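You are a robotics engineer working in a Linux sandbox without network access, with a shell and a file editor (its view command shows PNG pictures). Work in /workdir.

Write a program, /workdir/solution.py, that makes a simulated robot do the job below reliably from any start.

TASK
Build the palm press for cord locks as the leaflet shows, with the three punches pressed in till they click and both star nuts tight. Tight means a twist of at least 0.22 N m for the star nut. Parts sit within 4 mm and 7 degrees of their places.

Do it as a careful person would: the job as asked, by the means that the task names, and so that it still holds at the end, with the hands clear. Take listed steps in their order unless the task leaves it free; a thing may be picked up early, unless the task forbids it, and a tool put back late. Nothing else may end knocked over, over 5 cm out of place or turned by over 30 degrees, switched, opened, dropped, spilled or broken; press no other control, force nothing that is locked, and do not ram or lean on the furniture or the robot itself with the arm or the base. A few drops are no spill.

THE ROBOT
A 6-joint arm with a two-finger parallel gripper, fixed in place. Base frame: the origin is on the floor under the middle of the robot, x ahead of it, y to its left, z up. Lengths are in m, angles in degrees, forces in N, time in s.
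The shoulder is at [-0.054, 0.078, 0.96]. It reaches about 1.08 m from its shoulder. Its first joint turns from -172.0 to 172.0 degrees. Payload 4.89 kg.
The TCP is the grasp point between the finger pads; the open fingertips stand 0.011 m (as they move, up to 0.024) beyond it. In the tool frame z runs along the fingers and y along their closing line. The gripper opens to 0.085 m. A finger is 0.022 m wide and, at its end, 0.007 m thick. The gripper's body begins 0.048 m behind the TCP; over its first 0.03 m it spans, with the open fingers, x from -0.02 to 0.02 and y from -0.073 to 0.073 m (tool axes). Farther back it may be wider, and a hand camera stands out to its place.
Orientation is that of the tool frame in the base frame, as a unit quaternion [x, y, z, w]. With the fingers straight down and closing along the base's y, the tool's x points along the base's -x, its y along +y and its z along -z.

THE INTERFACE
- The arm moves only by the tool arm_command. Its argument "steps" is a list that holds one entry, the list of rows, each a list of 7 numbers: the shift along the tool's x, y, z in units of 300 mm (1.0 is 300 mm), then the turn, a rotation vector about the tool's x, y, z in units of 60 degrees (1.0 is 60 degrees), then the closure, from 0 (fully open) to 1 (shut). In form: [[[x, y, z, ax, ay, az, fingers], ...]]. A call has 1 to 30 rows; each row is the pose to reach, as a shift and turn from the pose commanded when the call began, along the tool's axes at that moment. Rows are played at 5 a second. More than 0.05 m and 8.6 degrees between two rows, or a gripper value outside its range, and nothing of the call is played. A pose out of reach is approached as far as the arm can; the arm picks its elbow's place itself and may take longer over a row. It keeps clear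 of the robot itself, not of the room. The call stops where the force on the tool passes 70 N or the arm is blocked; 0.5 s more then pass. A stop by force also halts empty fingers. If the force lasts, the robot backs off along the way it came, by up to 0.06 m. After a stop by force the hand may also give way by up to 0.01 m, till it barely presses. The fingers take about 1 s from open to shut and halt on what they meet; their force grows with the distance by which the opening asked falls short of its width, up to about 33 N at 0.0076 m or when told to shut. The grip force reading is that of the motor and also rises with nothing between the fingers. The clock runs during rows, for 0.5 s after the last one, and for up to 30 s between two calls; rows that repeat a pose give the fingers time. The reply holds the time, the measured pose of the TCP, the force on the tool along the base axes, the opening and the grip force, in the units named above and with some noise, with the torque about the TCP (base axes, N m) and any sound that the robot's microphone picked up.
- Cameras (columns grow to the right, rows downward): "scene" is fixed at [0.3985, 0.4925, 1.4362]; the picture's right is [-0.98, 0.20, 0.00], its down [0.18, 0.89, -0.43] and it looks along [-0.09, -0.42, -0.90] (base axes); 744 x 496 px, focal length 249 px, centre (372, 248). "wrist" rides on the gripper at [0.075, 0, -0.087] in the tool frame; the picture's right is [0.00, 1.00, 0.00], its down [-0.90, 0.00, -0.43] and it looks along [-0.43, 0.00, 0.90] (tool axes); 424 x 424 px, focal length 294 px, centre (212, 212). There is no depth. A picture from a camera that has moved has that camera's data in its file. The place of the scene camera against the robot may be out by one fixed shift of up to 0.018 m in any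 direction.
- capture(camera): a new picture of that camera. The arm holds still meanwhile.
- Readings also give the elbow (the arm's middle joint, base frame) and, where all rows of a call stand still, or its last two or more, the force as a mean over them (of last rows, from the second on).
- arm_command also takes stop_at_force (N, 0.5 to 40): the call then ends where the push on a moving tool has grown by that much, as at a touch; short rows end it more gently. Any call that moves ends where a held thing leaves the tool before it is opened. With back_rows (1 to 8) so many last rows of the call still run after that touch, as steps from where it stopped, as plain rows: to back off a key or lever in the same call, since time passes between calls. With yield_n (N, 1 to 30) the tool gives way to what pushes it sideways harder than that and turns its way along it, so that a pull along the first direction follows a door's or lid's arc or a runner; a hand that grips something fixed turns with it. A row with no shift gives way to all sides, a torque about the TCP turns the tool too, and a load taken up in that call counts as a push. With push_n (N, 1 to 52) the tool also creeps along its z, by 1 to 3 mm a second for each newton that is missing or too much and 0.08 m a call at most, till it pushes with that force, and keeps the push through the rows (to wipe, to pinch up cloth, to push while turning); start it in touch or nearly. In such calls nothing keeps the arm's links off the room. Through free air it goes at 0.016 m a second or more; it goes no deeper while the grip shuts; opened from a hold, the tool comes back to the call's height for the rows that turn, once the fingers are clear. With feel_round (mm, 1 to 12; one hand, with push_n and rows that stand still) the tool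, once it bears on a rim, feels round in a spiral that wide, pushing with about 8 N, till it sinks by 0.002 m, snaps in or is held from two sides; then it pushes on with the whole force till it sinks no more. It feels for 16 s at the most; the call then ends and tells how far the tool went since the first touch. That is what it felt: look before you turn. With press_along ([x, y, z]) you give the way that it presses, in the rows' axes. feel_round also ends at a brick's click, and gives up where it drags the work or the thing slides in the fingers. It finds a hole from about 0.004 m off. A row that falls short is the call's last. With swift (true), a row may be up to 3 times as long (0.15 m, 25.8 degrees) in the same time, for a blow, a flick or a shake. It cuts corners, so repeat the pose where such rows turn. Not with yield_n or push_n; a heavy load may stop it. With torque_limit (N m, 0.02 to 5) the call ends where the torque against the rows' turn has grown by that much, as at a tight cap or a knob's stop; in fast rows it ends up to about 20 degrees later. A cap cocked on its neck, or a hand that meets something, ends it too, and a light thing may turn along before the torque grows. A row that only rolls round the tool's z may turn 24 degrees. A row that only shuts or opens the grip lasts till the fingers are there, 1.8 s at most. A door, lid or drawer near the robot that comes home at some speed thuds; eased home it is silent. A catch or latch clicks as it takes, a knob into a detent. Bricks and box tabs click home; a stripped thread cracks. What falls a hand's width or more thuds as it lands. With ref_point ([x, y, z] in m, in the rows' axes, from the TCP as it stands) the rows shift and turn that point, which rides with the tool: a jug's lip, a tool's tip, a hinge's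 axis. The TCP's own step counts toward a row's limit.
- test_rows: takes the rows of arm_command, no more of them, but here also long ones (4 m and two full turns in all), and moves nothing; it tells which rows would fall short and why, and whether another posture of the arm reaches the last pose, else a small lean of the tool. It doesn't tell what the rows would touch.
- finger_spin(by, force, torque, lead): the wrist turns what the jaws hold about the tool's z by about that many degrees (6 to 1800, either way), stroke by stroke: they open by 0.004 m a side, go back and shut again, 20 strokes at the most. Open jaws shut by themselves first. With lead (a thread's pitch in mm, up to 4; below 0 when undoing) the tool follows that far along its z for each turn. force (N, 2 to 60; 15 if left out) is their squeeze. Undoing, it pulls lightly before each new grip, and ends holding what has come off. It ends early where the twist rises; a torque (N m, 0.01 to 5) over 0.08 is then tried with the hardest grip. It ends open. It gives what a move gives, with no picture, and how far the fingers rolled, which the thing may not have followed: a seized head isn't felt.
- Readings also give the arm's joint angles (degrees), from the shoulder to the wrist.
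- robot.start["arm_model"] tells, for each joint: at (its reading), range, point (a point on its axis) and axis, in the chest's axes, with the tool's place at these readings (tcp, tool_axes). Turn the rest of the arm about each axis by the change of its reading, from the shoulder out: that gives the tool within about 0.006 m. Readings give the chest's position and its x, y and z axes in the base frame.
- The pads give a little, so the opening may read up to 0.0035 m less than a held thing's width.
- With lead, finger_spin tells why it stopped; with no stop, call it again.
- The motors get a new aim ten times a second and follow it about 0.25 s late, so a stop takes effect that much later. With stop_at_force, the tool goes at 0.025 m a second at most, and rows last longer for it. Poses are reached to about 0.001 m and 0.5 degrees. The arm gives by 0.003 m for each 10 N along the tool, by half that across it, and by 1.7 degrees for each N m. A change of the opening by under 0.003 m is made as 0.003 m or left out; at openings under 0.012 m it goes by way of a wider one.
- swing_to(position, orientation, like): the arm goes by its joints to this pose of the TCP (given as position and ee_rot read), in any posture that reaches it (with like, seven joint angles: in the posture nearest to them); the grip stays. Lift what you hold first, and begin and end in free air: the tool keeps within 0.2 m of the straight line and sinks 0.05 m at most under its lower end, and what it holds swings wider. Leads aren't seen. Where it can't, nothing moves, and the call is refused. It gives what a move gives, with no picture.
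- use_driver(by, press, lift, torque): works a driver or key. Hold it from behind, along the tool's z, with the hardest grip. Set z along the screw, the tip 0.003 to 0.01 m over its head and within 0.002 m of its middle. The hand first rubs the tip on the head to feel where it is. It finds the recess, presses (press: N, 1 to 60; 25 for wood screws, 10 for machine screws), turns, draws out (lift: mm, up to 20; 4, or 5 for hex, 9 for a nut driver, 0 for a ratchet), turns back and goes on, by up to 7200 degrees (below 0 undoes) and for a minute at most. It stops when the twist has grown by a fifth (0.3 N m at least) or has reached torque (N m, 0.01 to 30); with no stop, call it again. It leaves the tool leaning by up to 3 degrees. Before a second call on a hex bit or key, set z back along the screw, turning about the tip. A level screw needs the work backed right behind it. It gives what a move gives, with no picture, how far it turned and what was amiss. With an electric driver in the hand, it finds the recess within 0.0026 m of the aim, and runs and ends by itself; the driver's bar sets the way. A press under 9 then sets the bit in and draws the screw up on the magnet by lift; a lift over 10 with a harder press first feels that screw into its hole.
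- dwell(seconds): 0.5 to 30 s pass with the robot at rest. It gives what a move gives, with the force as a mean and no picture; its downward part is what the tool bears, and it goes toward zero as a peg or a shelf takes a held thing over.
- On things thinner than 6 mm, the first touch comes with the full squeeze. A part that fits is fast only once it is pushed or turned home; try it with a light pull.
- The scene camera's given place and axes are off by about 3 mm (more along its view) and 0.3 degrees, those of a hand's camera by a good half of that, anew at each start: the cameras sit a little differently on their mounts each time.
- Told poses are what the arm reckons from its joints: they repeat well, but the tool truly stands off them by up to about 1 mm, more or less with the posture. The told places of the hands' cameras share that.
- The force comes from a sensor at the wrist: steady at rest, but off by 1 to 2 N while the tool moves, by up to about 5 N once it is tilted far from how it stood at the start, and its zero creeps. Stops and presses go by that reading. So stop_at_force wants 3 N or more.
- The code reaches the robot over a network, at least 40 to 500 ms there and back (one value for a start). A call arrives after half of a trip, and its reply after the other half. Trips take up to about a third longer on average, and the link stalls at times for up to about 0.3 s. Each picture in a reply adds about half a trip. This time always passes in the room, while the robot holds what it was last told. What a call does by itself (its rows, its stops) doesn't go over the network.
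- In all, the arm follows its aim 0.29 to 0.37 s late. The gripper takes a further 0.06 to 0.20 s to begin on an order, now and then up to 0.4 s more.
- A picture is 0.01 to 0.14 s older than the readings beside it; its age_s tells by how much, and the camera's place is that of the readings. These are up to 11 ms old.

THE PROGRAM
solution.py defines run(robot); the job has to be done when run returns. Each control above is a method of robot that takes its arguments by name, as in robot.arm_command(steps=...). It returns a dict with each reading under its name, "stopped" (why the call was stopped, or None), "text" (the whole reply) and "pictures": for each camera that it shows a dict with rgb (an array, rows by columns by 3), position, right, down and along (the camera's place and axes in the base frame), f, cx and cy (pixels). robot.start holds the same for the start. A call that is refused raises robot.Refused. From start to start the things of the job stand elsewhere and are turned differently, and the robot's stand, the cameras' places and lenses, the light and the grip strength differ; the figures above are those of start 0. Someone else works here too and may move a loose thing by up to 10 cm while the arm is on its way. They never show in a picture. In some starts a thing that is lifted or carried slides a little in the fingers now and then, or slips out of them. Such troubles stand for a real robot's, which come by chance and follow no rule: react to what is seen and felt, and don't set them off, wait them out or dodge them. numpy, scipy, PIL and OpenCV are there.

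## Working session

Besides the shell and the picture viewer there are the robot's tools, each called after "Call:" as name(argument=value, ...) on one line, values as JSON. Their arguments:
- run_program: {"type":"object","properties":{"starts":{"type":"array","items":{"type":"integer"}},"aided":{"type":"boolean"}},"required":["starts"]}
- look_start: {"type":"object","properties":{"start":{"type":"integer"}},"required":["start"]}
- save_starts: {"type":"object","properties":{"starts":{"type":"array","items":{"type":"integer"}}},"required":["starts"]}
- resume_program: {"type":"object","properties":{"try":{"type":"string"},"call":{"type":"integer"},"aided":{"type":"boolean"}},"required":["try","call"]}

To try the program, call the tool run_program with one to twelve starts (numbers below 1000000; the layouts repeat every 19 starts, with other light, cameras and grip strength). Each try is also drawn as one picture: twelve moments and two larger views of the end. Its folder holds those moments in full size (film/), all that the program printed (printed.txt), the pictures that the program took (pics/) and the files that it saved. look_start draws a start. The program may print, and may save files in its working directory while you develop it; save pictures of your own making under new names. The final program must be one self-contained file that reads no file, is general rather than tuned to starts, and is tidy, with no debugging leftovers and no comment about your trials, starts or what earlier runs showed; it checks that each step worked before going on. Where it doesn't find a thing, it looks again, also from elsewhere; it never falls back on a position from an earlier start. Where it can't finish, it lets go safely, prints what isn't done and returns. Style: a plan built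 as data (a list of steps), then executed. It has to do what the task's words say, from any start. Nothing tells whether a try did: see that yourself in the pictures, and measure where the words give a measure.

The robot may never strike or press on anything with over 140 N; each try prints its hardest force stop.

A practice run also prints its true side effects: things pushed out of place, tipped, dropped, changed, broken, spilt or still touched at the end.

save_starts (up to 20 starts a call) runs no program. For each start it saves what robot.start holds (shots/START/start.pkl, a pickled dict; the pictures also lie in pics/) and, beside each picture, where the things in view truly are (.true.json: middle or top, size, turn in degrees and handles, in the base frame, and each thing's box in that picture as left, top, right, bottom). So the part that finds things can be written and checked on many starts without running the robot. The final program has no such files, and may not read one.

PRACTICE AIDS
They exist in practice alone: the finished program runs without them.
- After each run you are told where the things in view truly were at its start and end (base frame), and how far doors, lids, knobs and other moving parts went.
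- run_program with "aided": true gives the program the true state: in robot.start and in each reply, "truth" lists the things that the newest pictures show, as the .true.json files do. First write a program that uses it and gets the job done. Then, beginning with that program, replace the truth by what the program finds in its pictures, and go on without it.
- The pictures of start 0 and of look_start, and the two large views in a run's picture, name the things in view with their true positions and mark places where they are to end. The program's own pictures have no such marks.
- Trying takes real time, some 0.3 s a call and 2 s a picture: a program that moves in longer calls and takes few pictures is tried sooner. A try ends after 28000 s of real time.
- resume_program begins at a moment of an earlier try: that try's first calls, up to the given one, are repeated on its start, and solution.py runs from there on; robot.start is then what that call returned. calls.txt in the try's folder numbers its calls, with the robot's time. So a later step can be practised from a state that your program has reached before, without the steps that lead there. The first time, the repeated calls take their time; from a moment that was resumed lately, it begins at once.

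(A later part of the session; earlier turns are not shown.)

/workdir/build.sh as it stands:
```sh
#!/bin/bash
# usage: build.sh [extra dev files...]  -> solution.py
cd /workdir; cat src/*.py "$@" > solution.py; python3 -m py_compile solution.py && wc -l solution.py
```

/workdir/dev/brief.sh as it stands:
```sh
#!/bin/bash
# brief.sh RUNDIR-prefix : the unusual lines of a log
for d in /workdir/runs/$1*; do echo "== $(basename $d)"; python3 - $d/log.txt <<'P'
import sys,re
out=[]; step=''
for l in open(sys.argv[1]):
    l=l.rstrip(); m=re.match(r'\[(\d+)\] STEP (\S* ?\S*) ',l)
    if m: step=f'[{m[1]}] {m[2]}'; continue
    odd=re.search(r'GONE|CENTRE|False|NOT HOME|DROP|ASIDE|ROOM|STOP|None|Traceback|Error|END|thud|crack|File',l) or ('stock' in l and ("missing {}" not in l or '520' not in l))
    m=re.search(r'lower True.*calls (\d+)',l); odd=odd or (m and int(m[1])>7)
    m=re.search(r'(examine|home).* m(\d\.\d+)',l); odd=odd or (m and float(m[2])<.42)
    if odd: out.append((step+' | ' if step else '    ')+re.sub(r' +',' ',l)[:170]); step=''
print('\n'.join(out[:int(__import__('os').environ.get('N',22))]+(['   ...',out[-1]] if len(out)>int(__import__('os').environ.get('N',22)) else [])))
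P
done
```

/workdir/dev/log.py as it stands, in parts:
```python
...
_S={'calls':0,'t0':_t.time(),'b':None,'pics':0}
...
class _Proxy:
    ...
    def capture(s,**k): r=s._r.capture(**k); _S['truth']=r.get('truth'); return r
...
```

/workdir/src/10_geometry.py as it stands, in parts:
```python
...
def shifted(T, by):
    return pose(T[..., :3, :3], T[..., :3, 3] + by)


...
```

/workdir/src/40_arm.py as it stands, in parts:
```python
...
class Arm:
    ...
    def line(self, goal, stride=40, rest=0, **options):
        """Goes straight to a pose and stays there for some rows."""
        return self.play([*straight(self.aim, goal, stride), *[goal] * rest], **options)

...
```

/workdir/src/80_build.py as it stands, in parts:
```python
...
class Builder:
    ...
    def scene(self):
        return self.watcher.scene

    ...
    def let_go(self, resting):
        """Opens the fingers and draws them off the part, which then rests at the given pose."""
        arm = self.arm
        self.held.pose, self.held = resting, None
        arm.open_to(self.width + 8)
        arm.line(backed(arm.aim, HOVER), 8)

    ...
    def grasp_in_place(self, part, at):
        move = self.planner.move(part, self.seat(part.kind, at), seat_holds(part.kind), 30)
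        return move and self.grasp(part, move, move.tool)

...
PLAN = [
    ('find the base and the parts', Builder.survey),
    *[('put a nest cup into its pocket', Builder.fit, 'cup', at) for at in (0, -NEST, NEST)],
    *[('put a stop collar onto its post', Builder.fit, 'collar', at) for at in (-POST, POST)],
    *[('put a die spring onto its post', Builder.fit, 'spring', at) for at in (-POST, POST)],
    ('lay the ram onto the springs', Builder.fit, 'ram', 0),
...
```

```bash
cd /workdir && ls runs | tail -14; d=runs/021_start98; awk '/STEP 0|STEP punch 0/{f=1} f' $d/log.txt | cut -c1-220 | head -60; grep -n -i "snap\|heard" $d/log.txt | head; sed -n 430,470p $d/calls.txt | cut -c1-200
```

```text
020_start93
020_start94
021_start100
021_start101
021_start102
021_start104
021_start105
021_start107
021_start109
021_start110
021_start95
021_start97
021_start98
021_start99
[387] STEP punch 0 cpu 162s wall 1585s pics 115
[391]  examine punch [879.9 245.9 749.9] t81 m0.60 moved 0.3  [389, 391]
[391]  plan seat c8 lean 36 w20+5 2s
[393]  confirm [ 0.1 -0.2 -0.1] s0.56 p0.70 ERR[ 1.  -0.3  0.8] t78/78 
[396]  pick True w20.8
[397]  FORCED DROP punch [ 95.9  27.7 112.9]
[398]     ['heard: thud']
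[409] stock 170 16 missing {'rod': 1} []
[409]  DROPPED
[413]  examine punch [805.4 212.5 764.3] t108 m0.67 moved 0.6  [411, 413]
[413]  plan park c18 lean 19 w20+10 5s
[415]  confirm [-0.   0.1 -0. ] s0.75 p0.71 ERR[ 0.3 -0.4  0.3] t108/108 
[418]  pick True w20.8
[420]  in hand [ 0.3 -0.1  0. ] [ 0.  -0.1 -0.1] ['s0.65 p0.54'] w20.8 ERR[ 0.9 -0.4  1. ] t78/78
[427]  examine punch [690.1 -18.3 758.6] t80 m0.62 moved 2.4  [425, 427]
[427]  plan seat c3 lean 35 w20+10 0s
[429]  confirm [0.  0.  0.1] s0.74 p0.82 ERR[ 1.1 -0.2  0.8] t78/78 
[432]  pick True w20.4
[435]  in hand [-0.2  0.3 -0. ] [0.  0.  0.1] ['s0.68 p0.77'] w20.4 ERR[ 0.  -0.9 -0.5] t0/1
[435]   locate ram [-1.   1.4 -0.1] [0.0, -0.01, -0.18]
[452]  lower True rise 12 calls 17 lean 45 end [-1.7  0.6 10.5] F [ 0.6 -1.3  2.4] hits [21.1, 21.1, 20.8, 20.9, 21.0, 21.1, 20.0, 21.3, 10.5]
[458]   locate base [-0.2  0.1  0.4] [-0.04, -0.06, -0.08]
[458]   locate ram [-0.5  1.1  0.2] [-0.01, -0.05, -0.05]
[458]  home punch [729.4 199.8 820. ] t4 m0.67 off [-0.7  0.3 -0.2] 
[458] STEP 0 cpu 188s wall 1937s pics 131
[480] END cpu 188s wall 2195s pics 131
35:[91]     ['heard: thud']
56:[145]     ['heard: thud']
98:[226]     ['heard: thud']
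117:[267]     ['heard: thud']
147:[334]     ['heard: thud']
172:[398]     ['heard: thud']
430 1260.6 s arm_command
431 1262.8 s arm_command
432 1265.1 s arm_command
433 1271.8 s arm_command
434 1274.3 s arm_command
435 1274.7 s capture
436 1278.0 s arm_command
437 1279.4 s arm_command
438 1282.4 s arm_command
439 1283.8 s arm_command
440 1287.0 s arm_command
441 1288.4 s arm_command
442 1291.3 s arm_command
443 1292.8 s arm_command
444 1295.7 s arm_command
445 1297.2 s arm_command
446 1300.2 s arm_command
447 1301.7 s arm_command
448 1304.7 s arm_command
449 1306.2 s arm_command
450 1308.9 s arm_command
451 1310.3 s arm_command
452 1313.8 s arm_command
453 1315.8 s arm_command
454 1317.7 s arm_command
455 1323.2 s arm_command
456 1323.6 s capture
457 1329.3 s arm_command
458 1329.7 s capture
459 1332.8 s arm_command
460 1336.4 s arm_command
461 1339.5 s arm_command
462 1342.5 s arm_command
463 1345.6 s arm_command
464 1348.6 s arm_command
465 1351.5 s arm_command
466 1353.2 s arm_command
467 1356.9 s arm_command
468 1359.9 s arm_command
469 1362.9 s arm_command
470 1366.0 s arm_command
```

```bash
cd /workdir && cat dev/drop.py; N=60 dev/brief.sh 021_start110;  N=60 dev/brief.sh 021_start107
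```

```text
_go=Watcher.go; _B=[]; _rng=[]
_wrap(Builder,'__init__',lambda s,r,c,robot:(_B.append(s),_rng.append(np.random.default_rng(int(abs(robot.start['pictures']['wrist']['rgb'].sum()))))))
def _go2(s,goal,but=(),load=None):
    b=_B[0]
    if load is not None and b.held and gaps(s.arm.aim,goal)[0]>70 and _rng[0].random()<(.55 if b.held.kind in BARS else .25):
        rows=s.planner.route(s.arm.aim,goal,s.arm.opening,but,load); n=_rng[0].integers(1,len(rows)+1)
        if s.arm.play([*rows[:n],rows[n-1]]): return 'x'
        L(' FORCED DROP',b.held.kind,(s.arm.tool@b.grip)[:3,3]-s.scene.base.middle); s.arm.open_to(b.width+14); s.arm.line(shifted(s.arm.aim,Z*25)); s.arm.open_to(0); return 'x'
    return _go(s,goal,but,load)
Watcher.go=_go2
== 021_start110
[141] spring 78 | [151] FORCED DROP spring [ -1.5 78.2 175.6]
    [163] stock 170 17 missing {} ['bush [418.8 82.5 754.3] t152 m0.36']
    [163] DROPPED
[171] ram 0 | [181] FORCED DROP ram [-61.9 18.4 136.3]
    [182] ['heard: thud']
    [192] stock 170 17 missing {} ['bush [418.8 82.5 754.3] t152 m0.36']
    [192] DROPPED
    [203] FORCED DROP ram [-63.9 17.9 104.2]
    [214] stock 170 17 missing {} ['bush [418.8 82.5 754.3] t152 m0.36']
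    [214] DROPPED
    [220] confirm [ 0. -0. -0.] s0.05 p0.15 ERR[30.8 48.4 9.1] t29/0 GONE
    [220] pick False w43.6
    [226] stock 170 17 missing {} []
    [236] FORCED DROP ram [-56.4 -7.3 127.6]
    [247] stock 170 17 missing {} []
    [247] DROPPED
    [251] plan None
    [251] MAKE ROOM
    [261] stock 170 17 missing {} []
    [269] plan None
    [269] MAKE ROOM
    [279] stock 170 17 missing {} []
    [287] plan None
    [287] MAKE ROOM
    [298] stock 170 17 missing {} []
    [306] plan None
    [306] MAKE ROOM
    [316] stock 170 17 missing {} []
    [324] plan None
    [324] MAKE ROOM
    [335] stock 170 17 missing {} []
    [343] plan None
    [343] MAKE ROOM
    [354] stock 170 17 missing {} []
    [362] plan None
    [362] MAKE ROOM
    [372] stock 170 17 missing {} []
    [380] plan None
    [380] MAKE ROOM
    [390] stock 170 17 missing {} []
    [398] plan None
    [398] MAKE ROOM
    [408] stock 170 17 missing {} []
    [416] plan None
    [416] MAKE ROOM
    [426] stock 170 17 missing {} []
    [434] plan None
    [434] MAKE ROOM
    [445] stock 170 17 missing {} []
    [453] plan None
    [453] MAKE ROOM
    [463] stock 170 17 missing {} []
    [471] plan None
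    [471] MAKE ROOM
    [481] stock 170 17 missing {} []
    [489] plan None
    [489] MAKE ROOM
    [499] stock 170 17 missing {} []
    [507] plan None
    [507] MAKE ROOM
   ...
    [536] END cpu 474s wall 2291s pics 193
== 021_start107
[24] cup 0 | [28] examine cup [851.7 404.9 768.1] t132 m0.00 moved 20.6 GONE [26, 28]
    [34] stock 170 17 missing {} []
[152] spring 78 | [163] FORCED DROP spring [ 10.7 111.6 176.6]
    [164] ['heard: thud']
    [174] stock 170 17 missing {} []
    [174] DROPPED
[252] bush 78 | [262] FORCED DROP bush [ 5. 49.7 169.1]
    [274] stock 170 17 missing {} []
    [274] DROPPED
[295] punch 0 | [305] FORCED DROP punch [ 30.1 -32.3 124.4]
    [317] stock 170 17 missing {} []
    [317] DROPPED
    [338] lower True rise 12 calls 9 lean 45 end [-0.4 -1.6 10.7] F [0.6 0.8 0.6] hits [19.8, 20.3, 20.2, 21.7, 10.7]
[415] bridge 0 | [425] FORCED DROP bridge [ 29.9 2.3 169. ]
    [436] stock 170 17 missing {} []
    [436] DROPPED
    [440] plan None
    [440] MAKE ROOM
    [452] stock 170 17 missing {} ['bridge [711.2 264.1 772.9] t1 m0.38']
    [461] examine bridge [711.5 264.4 774. ] t1 m0.39 moved 1.2 [454, 457, 459, 461]
    [461] plan None
    [461] MAKE ROOM
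    [471] stock 170 17 missing {} ['bridge [711. 268.3 772.6] t1 m0.35']
    [479] plan None
    [479] MAKE ROOM
    [489] stock 170 17 missing {} ['bridge [709.3 284. 782.8] t8 m0.37']
    [498] examine bridge [707. 283.1 779.9] t6 m0.33 moved 3.8 [491, 493, 495, 498]
    [498] plan None
    [498] MAKE ROOM
    [509] stock 170 17 missing {} ['bridge [708.9 287.1 783.5] t9 m0.24']
    [523] STOP stopped in row 8: the held thing left the tool; the commanded pose is now the measured one [700.9 334.7 933. ] [-0.6 -0.2 0.2]
    [532] stock 170 17 missing {} []
    [532] DROPPED
    [543] FORCED DROP bridge [-49. 97.6 165.9]
    [544] ['heard: thud']
    [554] stock 170 17 missing {} []
    [554] DROPPED
    [565] FORCED DROP bridge [-91.1 42.5 62. ]
    [576] stock 170 17 missing {} []
    [576] DROPPED
    [675] lower False rise 0 calls 85 lean 0 end [-0.6 -1.7 12.7] F [-2.8 -1.4 -7.2] hits [23.7, 19.3, 17.2, 16.1, 14.5, 16.2, 13.8, 14.7, 13.2, 12.5]
    [676] STOP stopped in row 6: the held thing left the tool; the commanded pose is now the measured one [629. 250.5 936.5] [-0.9 -0.8 -3.2]
    [685] stock 170 16 missing {'bridge': 1} []
    [685] DROPPED
    [701] stock 600 17 missing {} ['bridge [656.7 722.1 750.7] t43 m0.28']
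    [710] examine bridge [660.1 722.8 762.8] t41 m0.12 moved 12.6 GONE [704, 706, 708, 710]
    [717] stock 170 16 missing {'bridge': 1} []
    [733] stock 600 16 missing {'bridge': 1} []
    [739] stock 170 16 missing {'bridge': 1} []
    [745] stock 170 17 missing {} ['bridge [736.8 734.9 754.3] t39 m0.32']
    [754] examine bridge [723.8 724.6 755.2] t21 m0.17 moved 16.7 GONE [747, 749, 751, 754]
    [760] stock 170 16 missing {'bridge': 1} []
    [777] stock 600 16 missing {'bridge': 1} []
    [783] stock 170 16 missing {'bridge': 1} []
    [790] stock 170 16 missing {'bridge': 1} []
    [797] stock 170 16 missing {'bridge': 1} []
    [813] stock 600 16 missing {'bridge': 1} []
    [819] stock 170 16 missing {'bridge': 1} []
    [825] stock 170 16 missing {'bridge': 1} []
    [834] stock 170 16 missing {'bridge': 1} []
   ...
    [933] END cpu 386s wall 3263s pics 299
```

```bash
cd /workdir && d=runs/021_start98; ls $d | head -30; cat $d/printed.txt | head; grep -h "home punch" runs/020*/log.txt runs/021*/log.txt | cut -c1-120 | head -70
```

```text
calls.txt
film
film.png
fits.pkl
log.txt
maps.pkl
pics
printed.txt
solution.py
start.pkl
state0025.pkl
state0044.pkl
state0067.pkl
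state0134.pkl
state0174.pkl
state0194.pkl
state0214.pkl
state0255.pkl
state0299.pkl
state0321.pkl
state0387.pkl
state0458.pkl
Stopped: a punch does not click. Not done: press that punch till it clicks; put a punch into the ram; press that punch till it clicks; put a punch into the ram; press that punch till it clicks; lay the bridge onto the posts; screw a star nut tight; screw a star nut tight; put the push rod through the bridge
[415]  home punch [680.  297.6 821.8] t4 m0.70 off [-0.6  0.4  1.3] 
[439]  home punch [680.  257.5 821.8] t4 m0.71 off [-0.8  0.1  1.4] 
[471]  home punch [679.8 337.2 821.8] t4 m0.71 off [-0.6  0.   1.3] 
[411]  home punch [628.6 299.5 821.3] t4 m0.58 off [-0.5 -0.1  1.1] 
[477]  home punch [628.5 259.5 821.3] t3 m0.57 off [-0.6 -0.1  1.1] 
[272]  home punch [728.3 201.8 821.1] t4 m0.67 off [-0.9  0.1  1.1] 
[294]  home punch [728.6 161.6 821.2] t4 m0.66 off [-0.5 -0.1  1.2] 
[334]  home punch [728.6 241.7 821.2] t4 m0.67 off [-0.6 -0.   1.1] 
[274]  home punch [682.3 299.9 820.5] t5 m0.67 off [ 0.7 -0.3  1. ] 
[300]  home punch [683.1 259.8 820.6] t5 m0.65 off [ 0.7 -0.5  1.1] 
[342]  home punch [680.9 339.9 820.5] t5 m0.64 off [-0.4 -0.7  1. ] 
[255]  home punch [578.8 300.8 821.5] t4 m0.74 off [-0.6  0.1  1.3] 
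[278]  home punch [578.7 261.  821.6] t4 m0.72 off [-0.6  0.3  1.4] 
[306]  home punch [579.4 340.6 821.5] t4 m0.74 off [-0.3 -0.2  1.4] 
[356]  home punch [682.4 250.6 821.4] t5 m0.63 off [ 0.6 -0.3  1.2] 
[385]  home punch [682.7 210.9 821.4] t5 m0.61 off [ 0.6 -0.2  1.2] 
[417]  home punch [682.4 291.8 821.3] t5 m0.63 off [0.4 0.8 1.1] 
[297]  home punch [729.4 299.3 821.8] t4 m0.67 off [-0.5 -0.1  1.6] 
[323]  home punch [729.3 259.1 821.8] t4 m0.65 off [-0.7 -0.2  1.5] 
[347]  home punch [729.3 339.5 821.8] t4 m0.65 off [-0.5 -0.2  1.6] 
[330]  home punch [581.  250.4 821.4] t3 m0.68 off [-0.5  0.2  1.3] 
[371]  home punch [581.1 210.2 821.4] t4 m0.65 off [-0.6 -0.1  1.2] 
[414]  home punch [581.  290.5 821.4] t3 m0.67 off [-0.5  0.1  1.3] 
[342]  home punch [729.9 200.8 820.4] t5 m0.68 off [-0.3  0.9  0.9] 
[369]  home punch [729.5 159.4 820.4] t4 m0.71 off [-0.8 -0.4  0.9] 
[411]  home punch [730.  241.1 820.4] t6 m0.67 off [-0.4  0.9  0.9] 
[324]  home punch [627.6 300.2 821. ] t5 m0.55 off [-1.   0.1  1.1] 
[395]  home punch [628.  259.7 820.8] t4 m0.56 off [-0.7 -0.5  0.9] 
[436]  home punch [627.9 340.2 820.8] t4 m0.57 off [-0.7  0.   0.9] 
[306]  home punch [728.9 249.8 821. ] t3 m0.53 off [-0.4  0.2  0.9] 
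[332]  home punch [729.3 209.3 821.1] t4 m0.53 off [-0.5 -0.3  1. ] 
[371]  home punch [729.1 289.7 821. ] t3 m0.53 off [-0.4  0.1  0.9] 
[471]  home punch [678.9 250.6 822.3] t4 m0.74 off [-0.4 -0.4  1. ] 
[595]  home punch [679.2 210.6 822.2] t4 m0.74 off [-0.6 -0.3  1. ] 
[649]  home punch [679.  290.5 822.3] t4 m0.73 off [-0.6 -0.6  1. ] 
[340]  home punch [679.2 300.9 820.8] t4 m0.61 off [-0.8 -0.2  1.1] 
[377]  home punch [679.8 260.8 820.7] t4 m0.58 off [-0.5 -0.3  1. ] 
[425]  home punch [679.4 341.8 820.8] t4 m0.62 off [-0.8  0.6  1.1] 
[453]  home punch [729.8 199.3 821.9] t3 m0.61 off [-0.8  0.2  1.4] 
[493]  home punch [730.  158.6 821.9] t5 m0.60 off [-0.9 -0.4  1.3] 
[520]  home punch [729.6 239.5 821.9] t4 m0.60 off [-0.7  0.5  1.4] 
[305]  home punch [631.4 249.6 820.9] t5 m0.66 off [0.9 0.  1.1] 
[328]  home punch [629.7 209.8 820.8] t4 m0.65 off [-0.7  0.1  1. ] 
[615]  home punch [631.4 290.3 821. ] t5 m0.68 off [0.9 0.5 1.1] 
[344]  home punch [679.6 250.9 820.8] t5 m0.58 off [ 0.6 -0.3  1.1] 
[367]  home punch [679.9 210.6 820.7] t5 m0.60 off [ 0.6 -0.7  1. ] 
[410]  home punch [678.  291.3 820.5] t4 m0.60 off [-0.8 -0.2  0.8] 
[426]  home punch [631.1 300.  821.3] t4 m0.65 off [-0.6 -0.2  1.1] 
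[464]  home punch [630.7 260.  821.3] t4 m0.59 off [-1.  -0.1  1.1] 
[458]  home punch [729.4 199.8 820. ] t4 m0.67 off [-0.7  0.3 -0.2] 
[357]  home punch [629.6 249.3 821.6] t4 m0.73 off [-0.8 -0.3  1.4] 
[382]  home punch [629.5 209.2 821.6] t4 m0.72 off [-0.5 -0.6  1.4] 
[444]  home punch [630.1 289.5 821.5] t4 m0.75 off [-0.5 -0.2  1.3] 
```

```bash
cd /workdir && for s in 90 91 92 93; do grep -A3 "home punch" runs/020_start$s/log.txt | cut -c1-100 | head -14; done; cat dev/see.py | head -50; cat dev/only.py
```

```text
[330]  home punch [581.  250.4 821.4] t3 m0.68 off [-0.5  0.2  1.3] 
[330] STEP 0 cpu 87s wall 1106s pics 102
[334]     ['heard: snap']
[335] STEP punch -40 cpu 87s wall 1148s pics 102
--
[371]  home punch [581.1 210.2 821.4] t4 m0.65 off [-0.6 -0.1  1.2] 
[371] STEP -40 cpu 97s wall 1261s pics 112
[374]     ['heard: snap']
[375] STEP punch 40 cpu 98s wall 1294s pics 112
--
[414]  home punch [581.  290.5 821.4] t3 m0.67 off [-0.5  0.1  1.3] 
[414] STEP 40 cpu 109s wall 1438s pics 122
[418]     ['heard: snap']
[419] STEP bridge 0 cpu 110s wall 1490s pics 122
[342]  home punch [729.9 200.8 820.4] t5 m0.68 off [-0.3  0.9  0.9] 
[342] STEP 0 cpu 118s wall 1186s pics 106
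[345]     ['heard: snap']
[346] STEP punch -40 cpu 118s wall 1219s pics 106
--
[369]  home punch [729.5 159.4 820.4] t4 m0.71 off [-0.8 -0.4  0.9] 
[369] STEP -40 cpu 121s wall 1301s pics 112
[372]     ['heard: snap']
[373] STEP punch 40 cpu 121s wall 1341s pics 112
--
[411]  home punch [730.  241.1 820.4] t6 m0.67 off [-0.4  0.9  0.9] 
[411] STEP 40 cpu 127s wall 1466s pics 122
[414]     ['heard: snap']
[415] STEP bridge 0 cpu 127s wall 1502s pics 122
[324]  home punch [627.6 300.2 821. ] t5 m0.55 off [-1.   0.1  1.1] 
[324] STEP 0 cpu 99s wall 1151s pics 106
[327]     ['heard: snap']
[328] STEP punch -40 cpu 99s wall 1182s pics 106
--
[395]  home punch [628.  259.7 820.8] t4 m0.56 off [-0.7 -0.5  0.9] 
[395] STEP -40 cpu 114s wall 1369s pics 127
[398]     ['heard: snap']
[399] STEP punch 40 cpu 114s wall 1399s pics 127
--
[436]  home punch [627.9 340.2 820.8] t4 m0.57 off [-0.7  0.   0.9] 
[436] STEP 40 cpu 123s wall 1499s pics 141
[439]     ['heard: snap']
[440] STEP bridge 0 cpu 123s wall 1529s pics 141
"""see.py RUN call[:kindfilter] ... -> view/a.png : crops with the fitted outlines"""
from lib import *
def records(run):
    out=[]
    with open(glob.glob(f'/workdir/runs/{run}*')[0]+'/fits.pkl','rb') as f:
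        try:
            while True: out.append(pickle.load(f))
        except EOFError: return out
def rundir(run): return glob.glob(f'/workdir/runs/{run}*')[0]
class Run:
    def __init__(s,run):
        s.d=rundir(run); s.rec=records(run); s.cam=Camera(); s.V={r[1]:r for r in s.rec if r[0]=='view'}; s.cam.mount=list(s.V.values())[-1][4]
        st=sorted(glob.glob(s.d+'/state*.pkl'))
        if st: s.cam.hues_seen=pickle.load(open(st[-1],'rb'))['hues'].astype(float)
    def view(s,call):
        f=sorted(glob.glob(f'{s.d}/pics/*_wrist.png'),key=lambda x:int(os.path.basename(x).split('_')[0]))[-len(s.V):][list(s.V).index(call)]
        v=View(load(f),s.V[call][2],s.V[call][3],s.cam); v.call=call; return v
    def scene(s,call):
        st=pickle.load(open([f for f in sorted(glob.glob(s.d+'/state*.pkl')) if int(f[-8:-4])<=call][-1],'rb'))
        sc=Scene(Thing('board',st['board']),Thing('rack',st['rack'],built=True),Thing('base',st['base'],built=True)); sc.parts=[Thing(*p) for p in st['parts']]
        sc.on_table,sc.bulky,sc.clutter=pickle.load(open(s.d+'/maps.pkl','rb')); sc.clutter=sc.clutter.astype(np.float32); return sc
if __name__=='__main__':
    R=Run(sys.argv[1]); ims=[]
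    for a in sys.argv[2:]:
        call,*mode=a.split(':'); call=int(call); v=R.view(call); recs=[r for r in R.rec if r[0]!='view' and call in r[3]]
        if mode==['p']: ims.append(cv2.resize(painted(v),(400,400))); continue
        if mode==['r']: ims.append(cv2.resize(plain(v),(400,400))); continue
        small=[r for r in recs if r[0]!='locate']
        if mode or not small: im=overlay(v,[(r[1],r[2]) for r in recs],None,212,400,True)
        else:
            r=small[-1]; P=r[2][:3,3]; im=overlay(v,[(r[1],r[2]) for r in recs],P,min(212,v.f*(SHAPES[r[1]].reach+14)/np.linalg.norm(P-v.eye)),400,True)
        ims.append(cv2.putText(im,a,(5,15),0,.5,(255,255,0),1))
    sheet(ims,min(len(ims),3),'/workdir/view/a.png')
_RESUME=('016_start5',57,1); PECKS=PECKS[:3]; ATTEMPTS=1
```

```bash
cd /workdir/dev && export OMP_NUM_THREADS=1 OPENBLAS_NUM_THREADS=1 && python3 see.py 021_start98 435 456 458 435:r 456:r 458:r; sed -n 470,485p ../runs/021_start98/calls.txt
```

```text
470 1366.0 s arm_command
471 1369.0 s arm_command
472 1371.9 s arm_command
473 1373.6 s arm_command
474 1377.2 s arm_command
475 1380.2 s arm_command
476 1383.3 s arm_command
477 1386.3 s arm_command
478 1389.4 s arm_command
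479 1392.2 s arm_command
480 1394.4 s arm_command
```

View /workdir/view/a.png

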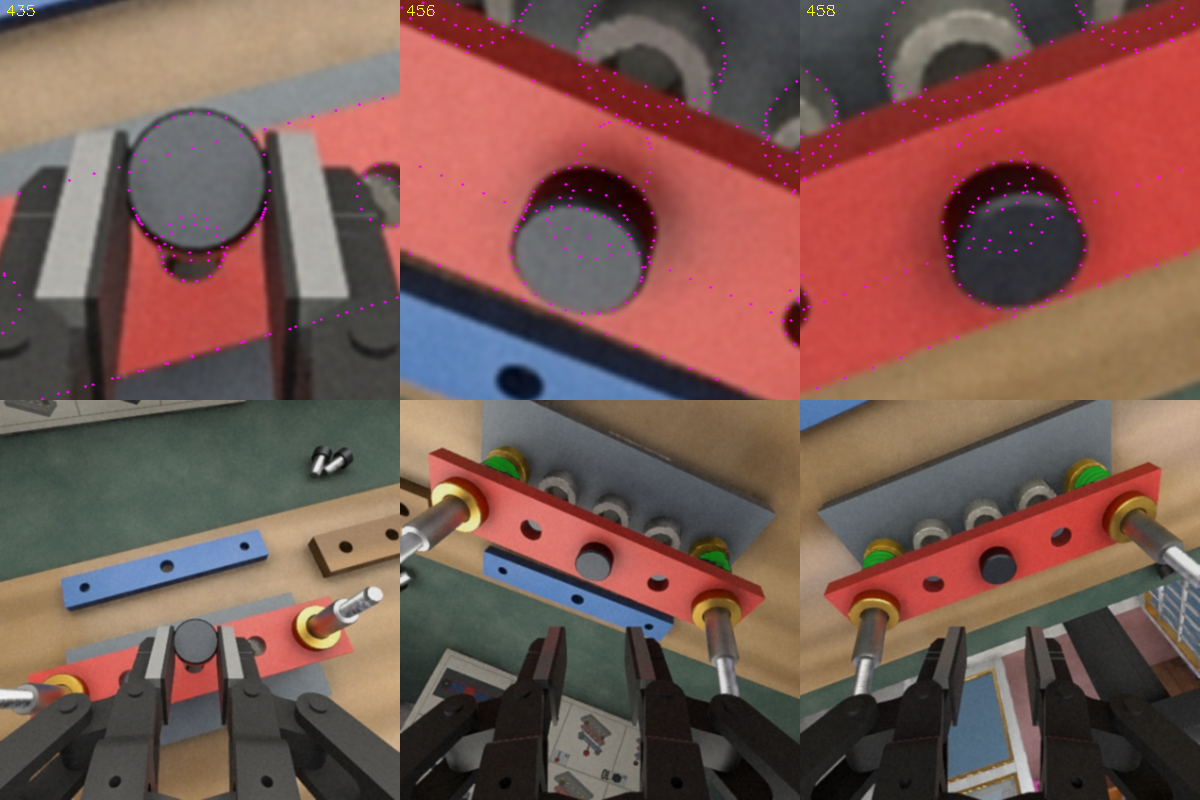

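```bash
cd /workdir && cat > dev/x1.py <<'E'

_RESUME=('021_start98',458,1)
def _test(b):
    arm=b.arm; print('start text',_S['st'][-300:])
    r=arm.robot.capture(camera='wrist'); print('capture',r['text'][-400:]); 
    punch=[p for p in b.scene.parts if p.built and p.kind=='punch'][0]
    print('truth',[(t['name'],t['centre'],t['tilt']) for t in r['truth'] if 'punch' in t['name'] or 'ram' in t['name']])
    print(b.grasp_in_place(punch,0), arm.reading['text'][-200:])
    for h in (2,2,4):
        arm.line(shifted(arm.aim,Z*h),1,3); print(h,arm.force,arm.reading['stopped'],arm.opening)
        r=arm.robot.capture(camera='wrist'); print('truth',[(t['name'],t['centre'],t['tilt']) for t in r['truth'] if 'punch' in t['name'] or 'ram' in t['name']])
    arm.line(shifted(arm.aim,-Z*6),1,3); b.let_go(punch.pose)
    r=arm.robot.capture(camera='wrist'); print('truth',[(t['name'],t['centre'],t['tilt']) for t in r['truth'] if 'punch' in t['name'] or 'ram' in t['name']])
_r0=_restore
def _restore(robot):
    _S['st']=robot.start['text']; _r0(robot); PLAN.insert(1,('test',_test))
E
./build.sh dev/log.py dev/x1.py
```

```text
2023 solution.py
```

Call:
resume_program(try="021_start98", call=455, aided=true)

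```text
start 98: the program ran to its end; ended at 1415 s after 37 calls; force stops 0; side effects: none; picture: runs/022_start98/film.png
truly, at the start (base frame, m): red ram bar middle [0.63, 0.2, 0.755], turned -90.0 degrees; blue bridge middle [0.83, 0.2, 0.755], turned -90.0 degrees; nest cup middle [0.605, 0.391, 0.76], turned -157.0 degrees; nest cup middle [0.762, 0.474, 0.76], turned -73.0 degrees; nest cup middle [0.826, 0.438, 0.76], turned -156.0 degrees; stop collar middle [0.685, 0.519, 0.754], turned 83.0 degrees; die spring middle [0.616, 0.33, 0.767], turned 58.0 degrees; guide bush middle [0.75, -0.013, 0.759], turned 40.0 degrees; stop collar middle [0.845, 0.521, 0.754], turned 153.0 degrees; die spring middle [0.602, 0.521, 0.767], turned 34.0 degrees; guide bush middle [0.767, -0.141, 0.759], turned -164.0 degrees; push rod middle [0.661, -0.13, 0.792], turned 177.0 degrees; punch middle [0.879, 0.246, 0.749], turned 42.0 degrees; punch middle [0.916, -0.001, 0.749], turned 93.0 degrees; punch middle [0.91, -0.02, 0.749], turned -161.0 degrees; star nut middle [0.584, 0.026, 0.752], turned -44.0 degrees
truly, at the end (base frame, m): red ram bar middle [0.731, 0.2, 0.82], turned -91.0 degrees; blue bridge middle [0.831, 0.2, 0.755], turned -90.0 degrees; nest cup middle [0.73, 0.201, 0.77], turned -38.0 degrees; nest cup middle [0.728, 0.161, 0.77], turned 45.0 degrees; nest cup middle [0.731, 0.24, 0.77], turned 102.0 degrees; stop collar middle [0.73, 0.279, 0.772], turned 154.0 degrees; guide bush middle [0.728, 0.123, 0.825], turned 134.0 degrees; stop collar middle [0.728, 0.123, 0.772], turned 179.0 degrees; die spring middle [0.729, 0.123, 0.796], turned -77.0 degrees; guide bush middle [0.731, 0.279, 0.825], turned -76.0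 degrees; push rod middle [0.662, -0.13, 0.792], turned 177.0 degrees; punch middle [0.731, 0.2, 0.82], turned -119.0 degrees; punch middle [0.916, -0.001, 0.749], turned 93.0 degrees; punch middle [0.91, -0.02, 0.749], turned -161.0 degrees; star nut middle [0.584, 0.026, 0.752], turned -44.0 degrees; star nut middle [0.585, -0.073, 0.75], turned -115.0 degrees
start text , 0.08, 0.05]
opening: 0.0276
gripper_force: 0.1
joint angles: [9.7, 29.7, 0.0, 96.6, 144.5, 97.9, -11.8]
elbow: [0.267, 0.042, 1.3291]
joints allow a turn about the tool's z of: [180.0, -160.0]
chest position: [-0.0001, 0.0001, 0.9602]
chest axes: [[1.0, 0.0, 0.0], [0.0, 1.0, 0.0], [0.0, 0.0, 1.0]]
capture taken
truth [('red ram bar', [0.729, 0.201, 0.82], 180), ('punch', [0.729, 0.201, 0.82], 0), ('punch', [0.916, -0.001, 0.749], 78), ('punch', [0.91, -0.02, 0.749], 78)]
True 5.6]
elbow: [0.309, 0.0309, 1.3032]
joints allow a turn about the tool's z of: [170.0, -180.0]
chest position: [-0.0001, 0.0001, 0.9602]
chest axes: [[1.0, 0.0, 0.0], [0.0, 1.0, 0.0], [0.0, 0.0, 1.0]]
2 [ 0.1 -0.1  1.3] None 20.8
truth [('red ram bar', [0.729, 0.2, 0.82], 180), ('punch', [0.729, 0.199, 0.822], 0), ('punch', [0.916, -0.001, 0.749], 78), ('punch', [0.91, -0.02, 0.749], 78)]
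2 [-0.2 -0.2  0.8] None 20.8
truth [('red ram bar', [0.729, 0.2, 0.82], 180), ('punch', [0.729, 0.199, 0.824], 0), ('punch', [0.916, -0.001, 0.749], 78), ('punch', [0.91, -0.02, 0.749], 78)]
4 [-0.2 -0.1  0.7] None 20.8
truth [('red ram bar', [0.729, 0.2, 0.82], 180), ('punch', [0.729, 0.199, 0.828], 0), ('punch', [0.916, -0.001, 0.749], 78), ('punch', [0.91, -0.02, 0.749], 78)]
truth [('red ram bar', [0.729, 0.2, 0.82], 180), ('punch', [0.729, 0.2, 0.82], 0), ('punch', [0.916, -0.001, 0.749], 78), ('punch', [0.91, -0.02, 0.749], 78)]
Stopped: a punch does not click. Not done: press that punch till it clicks
```

```bash
cd /workdir
grep -n "ram" runs/021_start98/log.txt | cut -c1-170 | head -20; N=40 dev/brief.sh 021_start95 | cut -c1-150;  N=30 dev/brief.sh 021_start97 | cut -c1-150
```

```text
111:[255] STEP ram 0 cpu 108s wall 1029s pics 79
112:[259]  examine ram [630.6 199.6 755.9] t1 m0.90 moved 0.4  [257, 259]
116:[266]  FORCED DROP ram [-50.5  -0.1 164.7]
120:[281]  examine ram [626.5 201.5 756. ] t0 m0.85 moved 0.1  [279, 281]
129:[299]  home ram [732.  198.7 820.6] t0 m0.86 off [ 1.3 -0.9  0.1] 0.2
185:[435]   locate ram [-1.   1.4 -0.1] [0.0, -0.01, -0.18]
188:[458]   locate ram [-0.5  1.1  0.2] [-0.01, -0.05, -0.05]
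== 021_start95
[24] cup 0 | [28] examine cup [655.6 616.7 778.2] t67 m0.00 moved 20.8 GONE [26, 28]
    [35] stock 170 17 missing {} []
[177] ram 0 | [188] FORCED DROP ram [-50.1 -0.2 165.3]
    [189] ['heard: thud']
    [199] stock 170 17 missing {} []
    [199] DROPPED
    [210] FORCED DROP ram [-50.2 0.2 164.7]
    [211] ['heard: thud']
    [221] stock 170 17 missing {} []
    [221] DROPPED
[244] bush -78 | [254] FORCED DROP bush [-181.5 -290.2 149.6]
    [255] ['heard: thud, thud, thud, thud']
    [265] stock 170 16 missing {'bush': 1} []
    [265] DROPPED
[284] bush 78 | [300] stock 600 16 missing {'bush': 1} []
    [306] stock 170 16 missing {'bush': 1} []
    [313] stock 170 16 missing {'bush': 1} []
    [320] stock 170 16 missing {'bush': 1} []
    [337] stock 600 16 missing {'bush': 1} []
    [344] stock 170 16 missing {'bush': 1} []
    [350] stock 170 16 missing {'bush': 1} []
    [356] stock 170 16 missing {'bush': 1} []
    [373] stock 600 16 missing {'bush': 1} []
    [381] stock 170 16 missing {'bush': 1} []
    [388] stock 170 16 missing {'bush': 1} []
    [394] stock 170 16 missing {'bush': 1} []
    [410] stock 600 16 missing {'bush': 1} []
    [417] stock 170 16 missing {'bush': 1} []
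    [424] stock 170 16 missing {'bush': 1} []
    [431] stock 170 16 missing {'bush': 1} []
    [448] stock 600 16 missing {'bush': 1} []
    [454] stock 170 16 missing {'bush': 1} []
    [461] stock 170 16 missing {'bush': 1} []
    [467] stock 170 16 missing {'bush': 1} []
    [483] stock 600 17 missing {} ['bush [898.4 768.8 758.9] t139 m0.31']
    [487] examine bush [903.1 778. 777.2] t46 m0.01 moved 20.9 GONE [485, 487]
    [494] stock 170 16 missing {'bush': 1} []
    [512] stock 600 16 missing {'bush': 1} []
    [518] stock 170 16 missing {'bush': 1} []
    [525] stock 170 17 missing {} ['bush [912.5 775.8 757.5] t90 m0.22']
   ...
    [797] END cpu 277s wall 2110s pics 327
== 021_start97
[24] cup 0 | [35] FORCED DROP cup [ 82.7 208.4 149.2]
    [36] ['heard: thud']
    [46] stock 170 17 missing {} []
    [46] DROPPED
    [51] examine cup [594.4 429.6 764.7] t138 m0.02 moved 12.3 GONE [49, 51]
    [58] stock 170 17 missing {} []
[199] ram 0 | [210] FORCED DROP ram [-83.9 32.2 94.9]
    [221] stock 170 17 missing {} []
    [221] DROPPED
[299] punch 0 | [309] FORCED DROP punch [142. -42.3 151.5]
    [310] ['heard: thud']
    [321] stock 170 16 missing {'punch': 1} []
    [321] DROPPED
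    [331] FORCED DROP punch [ 31.4 -36.4 130.4]
    [332] ['heard: thud']
    [343] stock 170 17 missing {} ['punch [740.6 124. 757. ] t68 m0.35', 'punch [634.4 340.7 781.2] t138 m0.23']
    [343] DROPPED
    [352] examine punch [629.3 340. 780.4] t138 m0.21 moved 5.3 GONE [345, 347, 349, 352]
    [358] stock 170 17 missing {} ['punch [740.6 124. 757. ] t68 m0.35', 'punch [631.5 339.4 782.1] t137 m0.23']
    [366] examine punch [642.2 339.5 785.5] t86 m0.21 moved 11.3 GONE [360, 362, 364, 366]
    [372] stock 170 17 missing {} ['punch [632.9 343.1 779.7] t137 m0.23']
    [382] examine punch [628.7 340.3 779. ] t135 m0.24 moved 5.1 GONE [374, 376, 379, 382]
    [388] stock 170 17 missing {} ['punch [632.5 341.9 778.8] t133 m0.28']
    [396] examine punch [629.4 338.6 778.7] t136 m0.24 moved 4.5 GONE [390, 392, 394, 396]
    [403] stock 170 16 missing {'punch': 1} []
[468] punch 40 | [484] stock 600 17 missing {} ['punch [628.7 341.8 780.8] t140 m0.36']
    [493] examine punch [631. 341.5 781.3] t134 m0.21 moved 2.3 GONE [486, 488, 490, 493]
    [500] stock 170 17 missing {} ['punch [633.4 258.6 781.2] t134 m0.33']
    [511] examine punch [630.1 257.8 778.6] t133 m0.24 moved 4.3 GONE [502, 505, 508, 511]
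    [517] stock 170 17 missing {} ['punch [621.9 297.1 762.2] t21 m0.25']
   ...
    [809] END cpu 512s wall 2931s pics 306
```

```bash
cd /workdir && grep -h -B3 -A14 "left the tool" runs/019*/log.txt runs/020*/log.txt | grep -E "left the tool|examine| plan " | cut -c1-190 | sed 's/STOP stopped in//; s/the held thing left the tool; the commanded pose is now the measured one//' | head -90
```

```text
[34]      row 11:  [811.5 330.9 901.3] [0.2 0.2 0.7]
[48]  examine cup [761.5 473.7 760.7] t1 m0.83 moved 0.7  [45, 48]
[48]  plan seat c1 lean 1 w27.9+10 2s
[70]  examine cup [604.5 390.7 760.7] t0 m0.86 moved 0.6  [68, 70]
[463]      row 6:  [662.3 -10.8 934.1] [ 0.3  0.  -0.5]
[476]  examine nut [661.9 -12.8 757.6] t0 m0.79 moved 0.5  [474, 476]
[476]  plan seat c0 lean 0 w35+10 0s
[48]  plan seat c2 lean 1 w27.9+10 2s
[54]      row 7:  [715.8 477.3 873.8] [0.6 0.7 0.3]
[68]  examine cup [712.6 517.6 760.8] t1 m0.79 moved 0.6  [66, 68]
[68]  plan seat c2 lean 1 w27.9+10 2s
[87]  examine cup [606.4 643.9 760.5] t1 m0.84 moved 0.3  [84, 87]
[280]      row 30:  [535.3 515.9 845.3] [-0.4  0.   2.9]
[293]  examine bush [545.2 545.7 759. ] t179 m0.66 moved 0.1  [291, 293]
[293]  plan park c19 lean 44 w27+10 2s
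[308]  examine bush [528.6 499.6 763.8] t90 m0.69 moved 1.1  [306, 308]
[308]  plan seat c3 lean 45 w27+10 0s
[314]      row 5:  [519.7 483.4 961.1] [ 0.8  0.2 -0.4]
[327]  examine bush [551.6 512.7 762.3] t68 m0.67 moved 0.5  [325, 327]
[327]  plan seat c2 lean 31 w27+10 0s
[421]  plan seat c12 lean 44 w20+10 3s
[427]      row 4:  [741.9 121.2 906.7] [2.4 0.8 1.5]
[440]  examine punch [741.5 119.4 765.7] t180 m0.57 moved 0.3  [438, 440]
[440]  plan None
[444]  examine punch [741.  148.6 759.1] t82 m0.60 moved 0.4  [442, 444]
[462]  examine punch [528.9 498.9 758.6] t81 m0.59 moved 1.2  [460, 462]
[462]  plan seat c3 lean 43 w20+10 1s
[303]      row 8:  [785.2  88.9 900.3] [-1.6 -0.5 -0.7]
[316]  examine punch [849.  133.1 750. ] t79 m0.70 moved 1.4  [314, 316]
[316]  plan seat c4 lean 34 w20+10 1s
[510]  examine rod [620.7  31.1 763.6] t79 m0.55 moved 0.8  [507, 510]
[510]  plan seat c3 lean 41 w38+10 0s
[516]      row 6:  [584.6  10.2 808.5] [-1.9  1.  -1.6]
[528]  examine rod [628.2  28.2 764.6] t80 m0.61 moved 0.8  [526, 528]
[528]  plan seat c3 lean 43 w38+10 0s
[133]      row 15:  [773.4 427.6 958.2] [0.  0.2 0.7]
[146]  examine spring [668.4 671.2 752.5] t89 m0.51 moved 3.0  [144, 146]
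[146]  plan park c11 lean 2 w25+10 1s
[162]  examine spring [630.1 497.8 760.4] t89 m0.59 moved 1.8  [160, 162]
[162]  plan seat c3 lean 44 w25+10 0s
[114]      row 12:  [730.3 378.8 934. ] [ 0.  -0.7  0.1]
[128]  examine collar [734.9 444.5 755.7] t1 m0.79 moved 0.4  [125, 128]
[128]  plan seat c2 lean 1 w28.8+10 1s
[147]  examine spring [564.4 604.7 754.5] t88 m0.50 moved 1.5  [145, 147]
[147]  plan seat c2 lean 43 w25+10 0s
[153]      row 6:  [548.5 602.4 794.5] [0.8 0.8 2.6]
[166]  examine spring [550.8 601.9 751.5] t90 m0.48 moved 1.0  [164, 166]
[166]  plan seat c4 lean 38 w25+10 0s
[186]  examine spring [741.6 611.9 765.8] t2 m0.56 moved 2.9  [184, 186]
[134]      row 8:  [608.1 376.1 952.1] [ 0.3 -0.2 -0.3]
[147]  examine spring [588.6 455.2 762.8] t89 m0.53 moved 1.0  [145, 147]
[147]  plan seat c2 lean 44 w25+10 0s
[153]      row 6:  [585.6 461.9 940.7] [-1.7  1.1  0.4]
[166]  examine spring [521.8 583.6 767.8] t1 m0.53 moved 1.1  [164, 166]
[166]  plan seat c1 lean 1 w25+10 3s
[185]  examine spring [589.9 460.2 762.3] t89 m0.55 moved 0.7  [183, 185]
[191]      row 15:  [589.4 421.2 952.4] [-0.2  0.4  0.8]
[204]  examine spring [642.8 437.7 762.4] t87 m0.52 moved 0.8  [202, 204]
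[204]  plan seat c2 lean 42 w25+10 0s
[223]  examine ram [448.9 329.5 755.5] t0 m0.81 moved 0.5  [221, 223]
[474]      row 9:  [539.8 367.5 934.2] [-0.3 -0.3 -0.6]
[488]  examine nut [516.2 385.2 757.8] t0 m0.74 moved 0.1  [486, 488]
[488]  plan seat c0 lean 0 w35+10 0s
[273]      row 12:  [683.9  20.  941.4] [ 0.2 -0.2 -0.8]
[286]  examine bush [615.7  -8.4 761.9] t67 m0.68 moved 0.2  [284, 286]
[286]  plan seat c2 lean 37 w27+10 0s
[306]  examine bush [760.8  -9.9 758.6] t1 m0.78 moved 0.9  [304, 306]
[150]      row 10:  [676.4 442.9 934.1] [0.6 0.7 0.5]
[163]  examine spring [711.1 497.8 766.3] t2 m0.61 moved 1.5  [161, 163]
[163]  plan seat c1 lean 2 w25+10 4s
[183]  examine ram [529.3 300.1 755.5] t0 m0.77 moved 2.3  [181, 183]
[279]  plan seat c7 lean 21 w20+10 2s
[286]      row 16:  [717.4 251.3 884.1] [ 0.4  0.8 -0.3]
[299]  examine punch [770.9 258.4 756.6] t113 m0.33 moved 2.9 GONE [297, 299]
[309]  examine punch [853.5 167.  750.4] t82 m0.64 moved 1.3  [307, 309]
[309]  plan seat c6 lean 22 w20+10 2s
[349]      row 6:  [742.6  24.7 956.9] [ 0.3 -0.4 -2.1]
[362]  examine punch [769.7 259.2 756. ] t108 m0.50 moved 1.5  [360, 362]
[362]  plan park c14 lean 7 w20+10 2s
[378]  examine punch [528.2 497.3 759. ] t82 m0.59 moved 3.7  [376, 378]
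[378]  plan seat c3 lean 44 w20+10 1s
```

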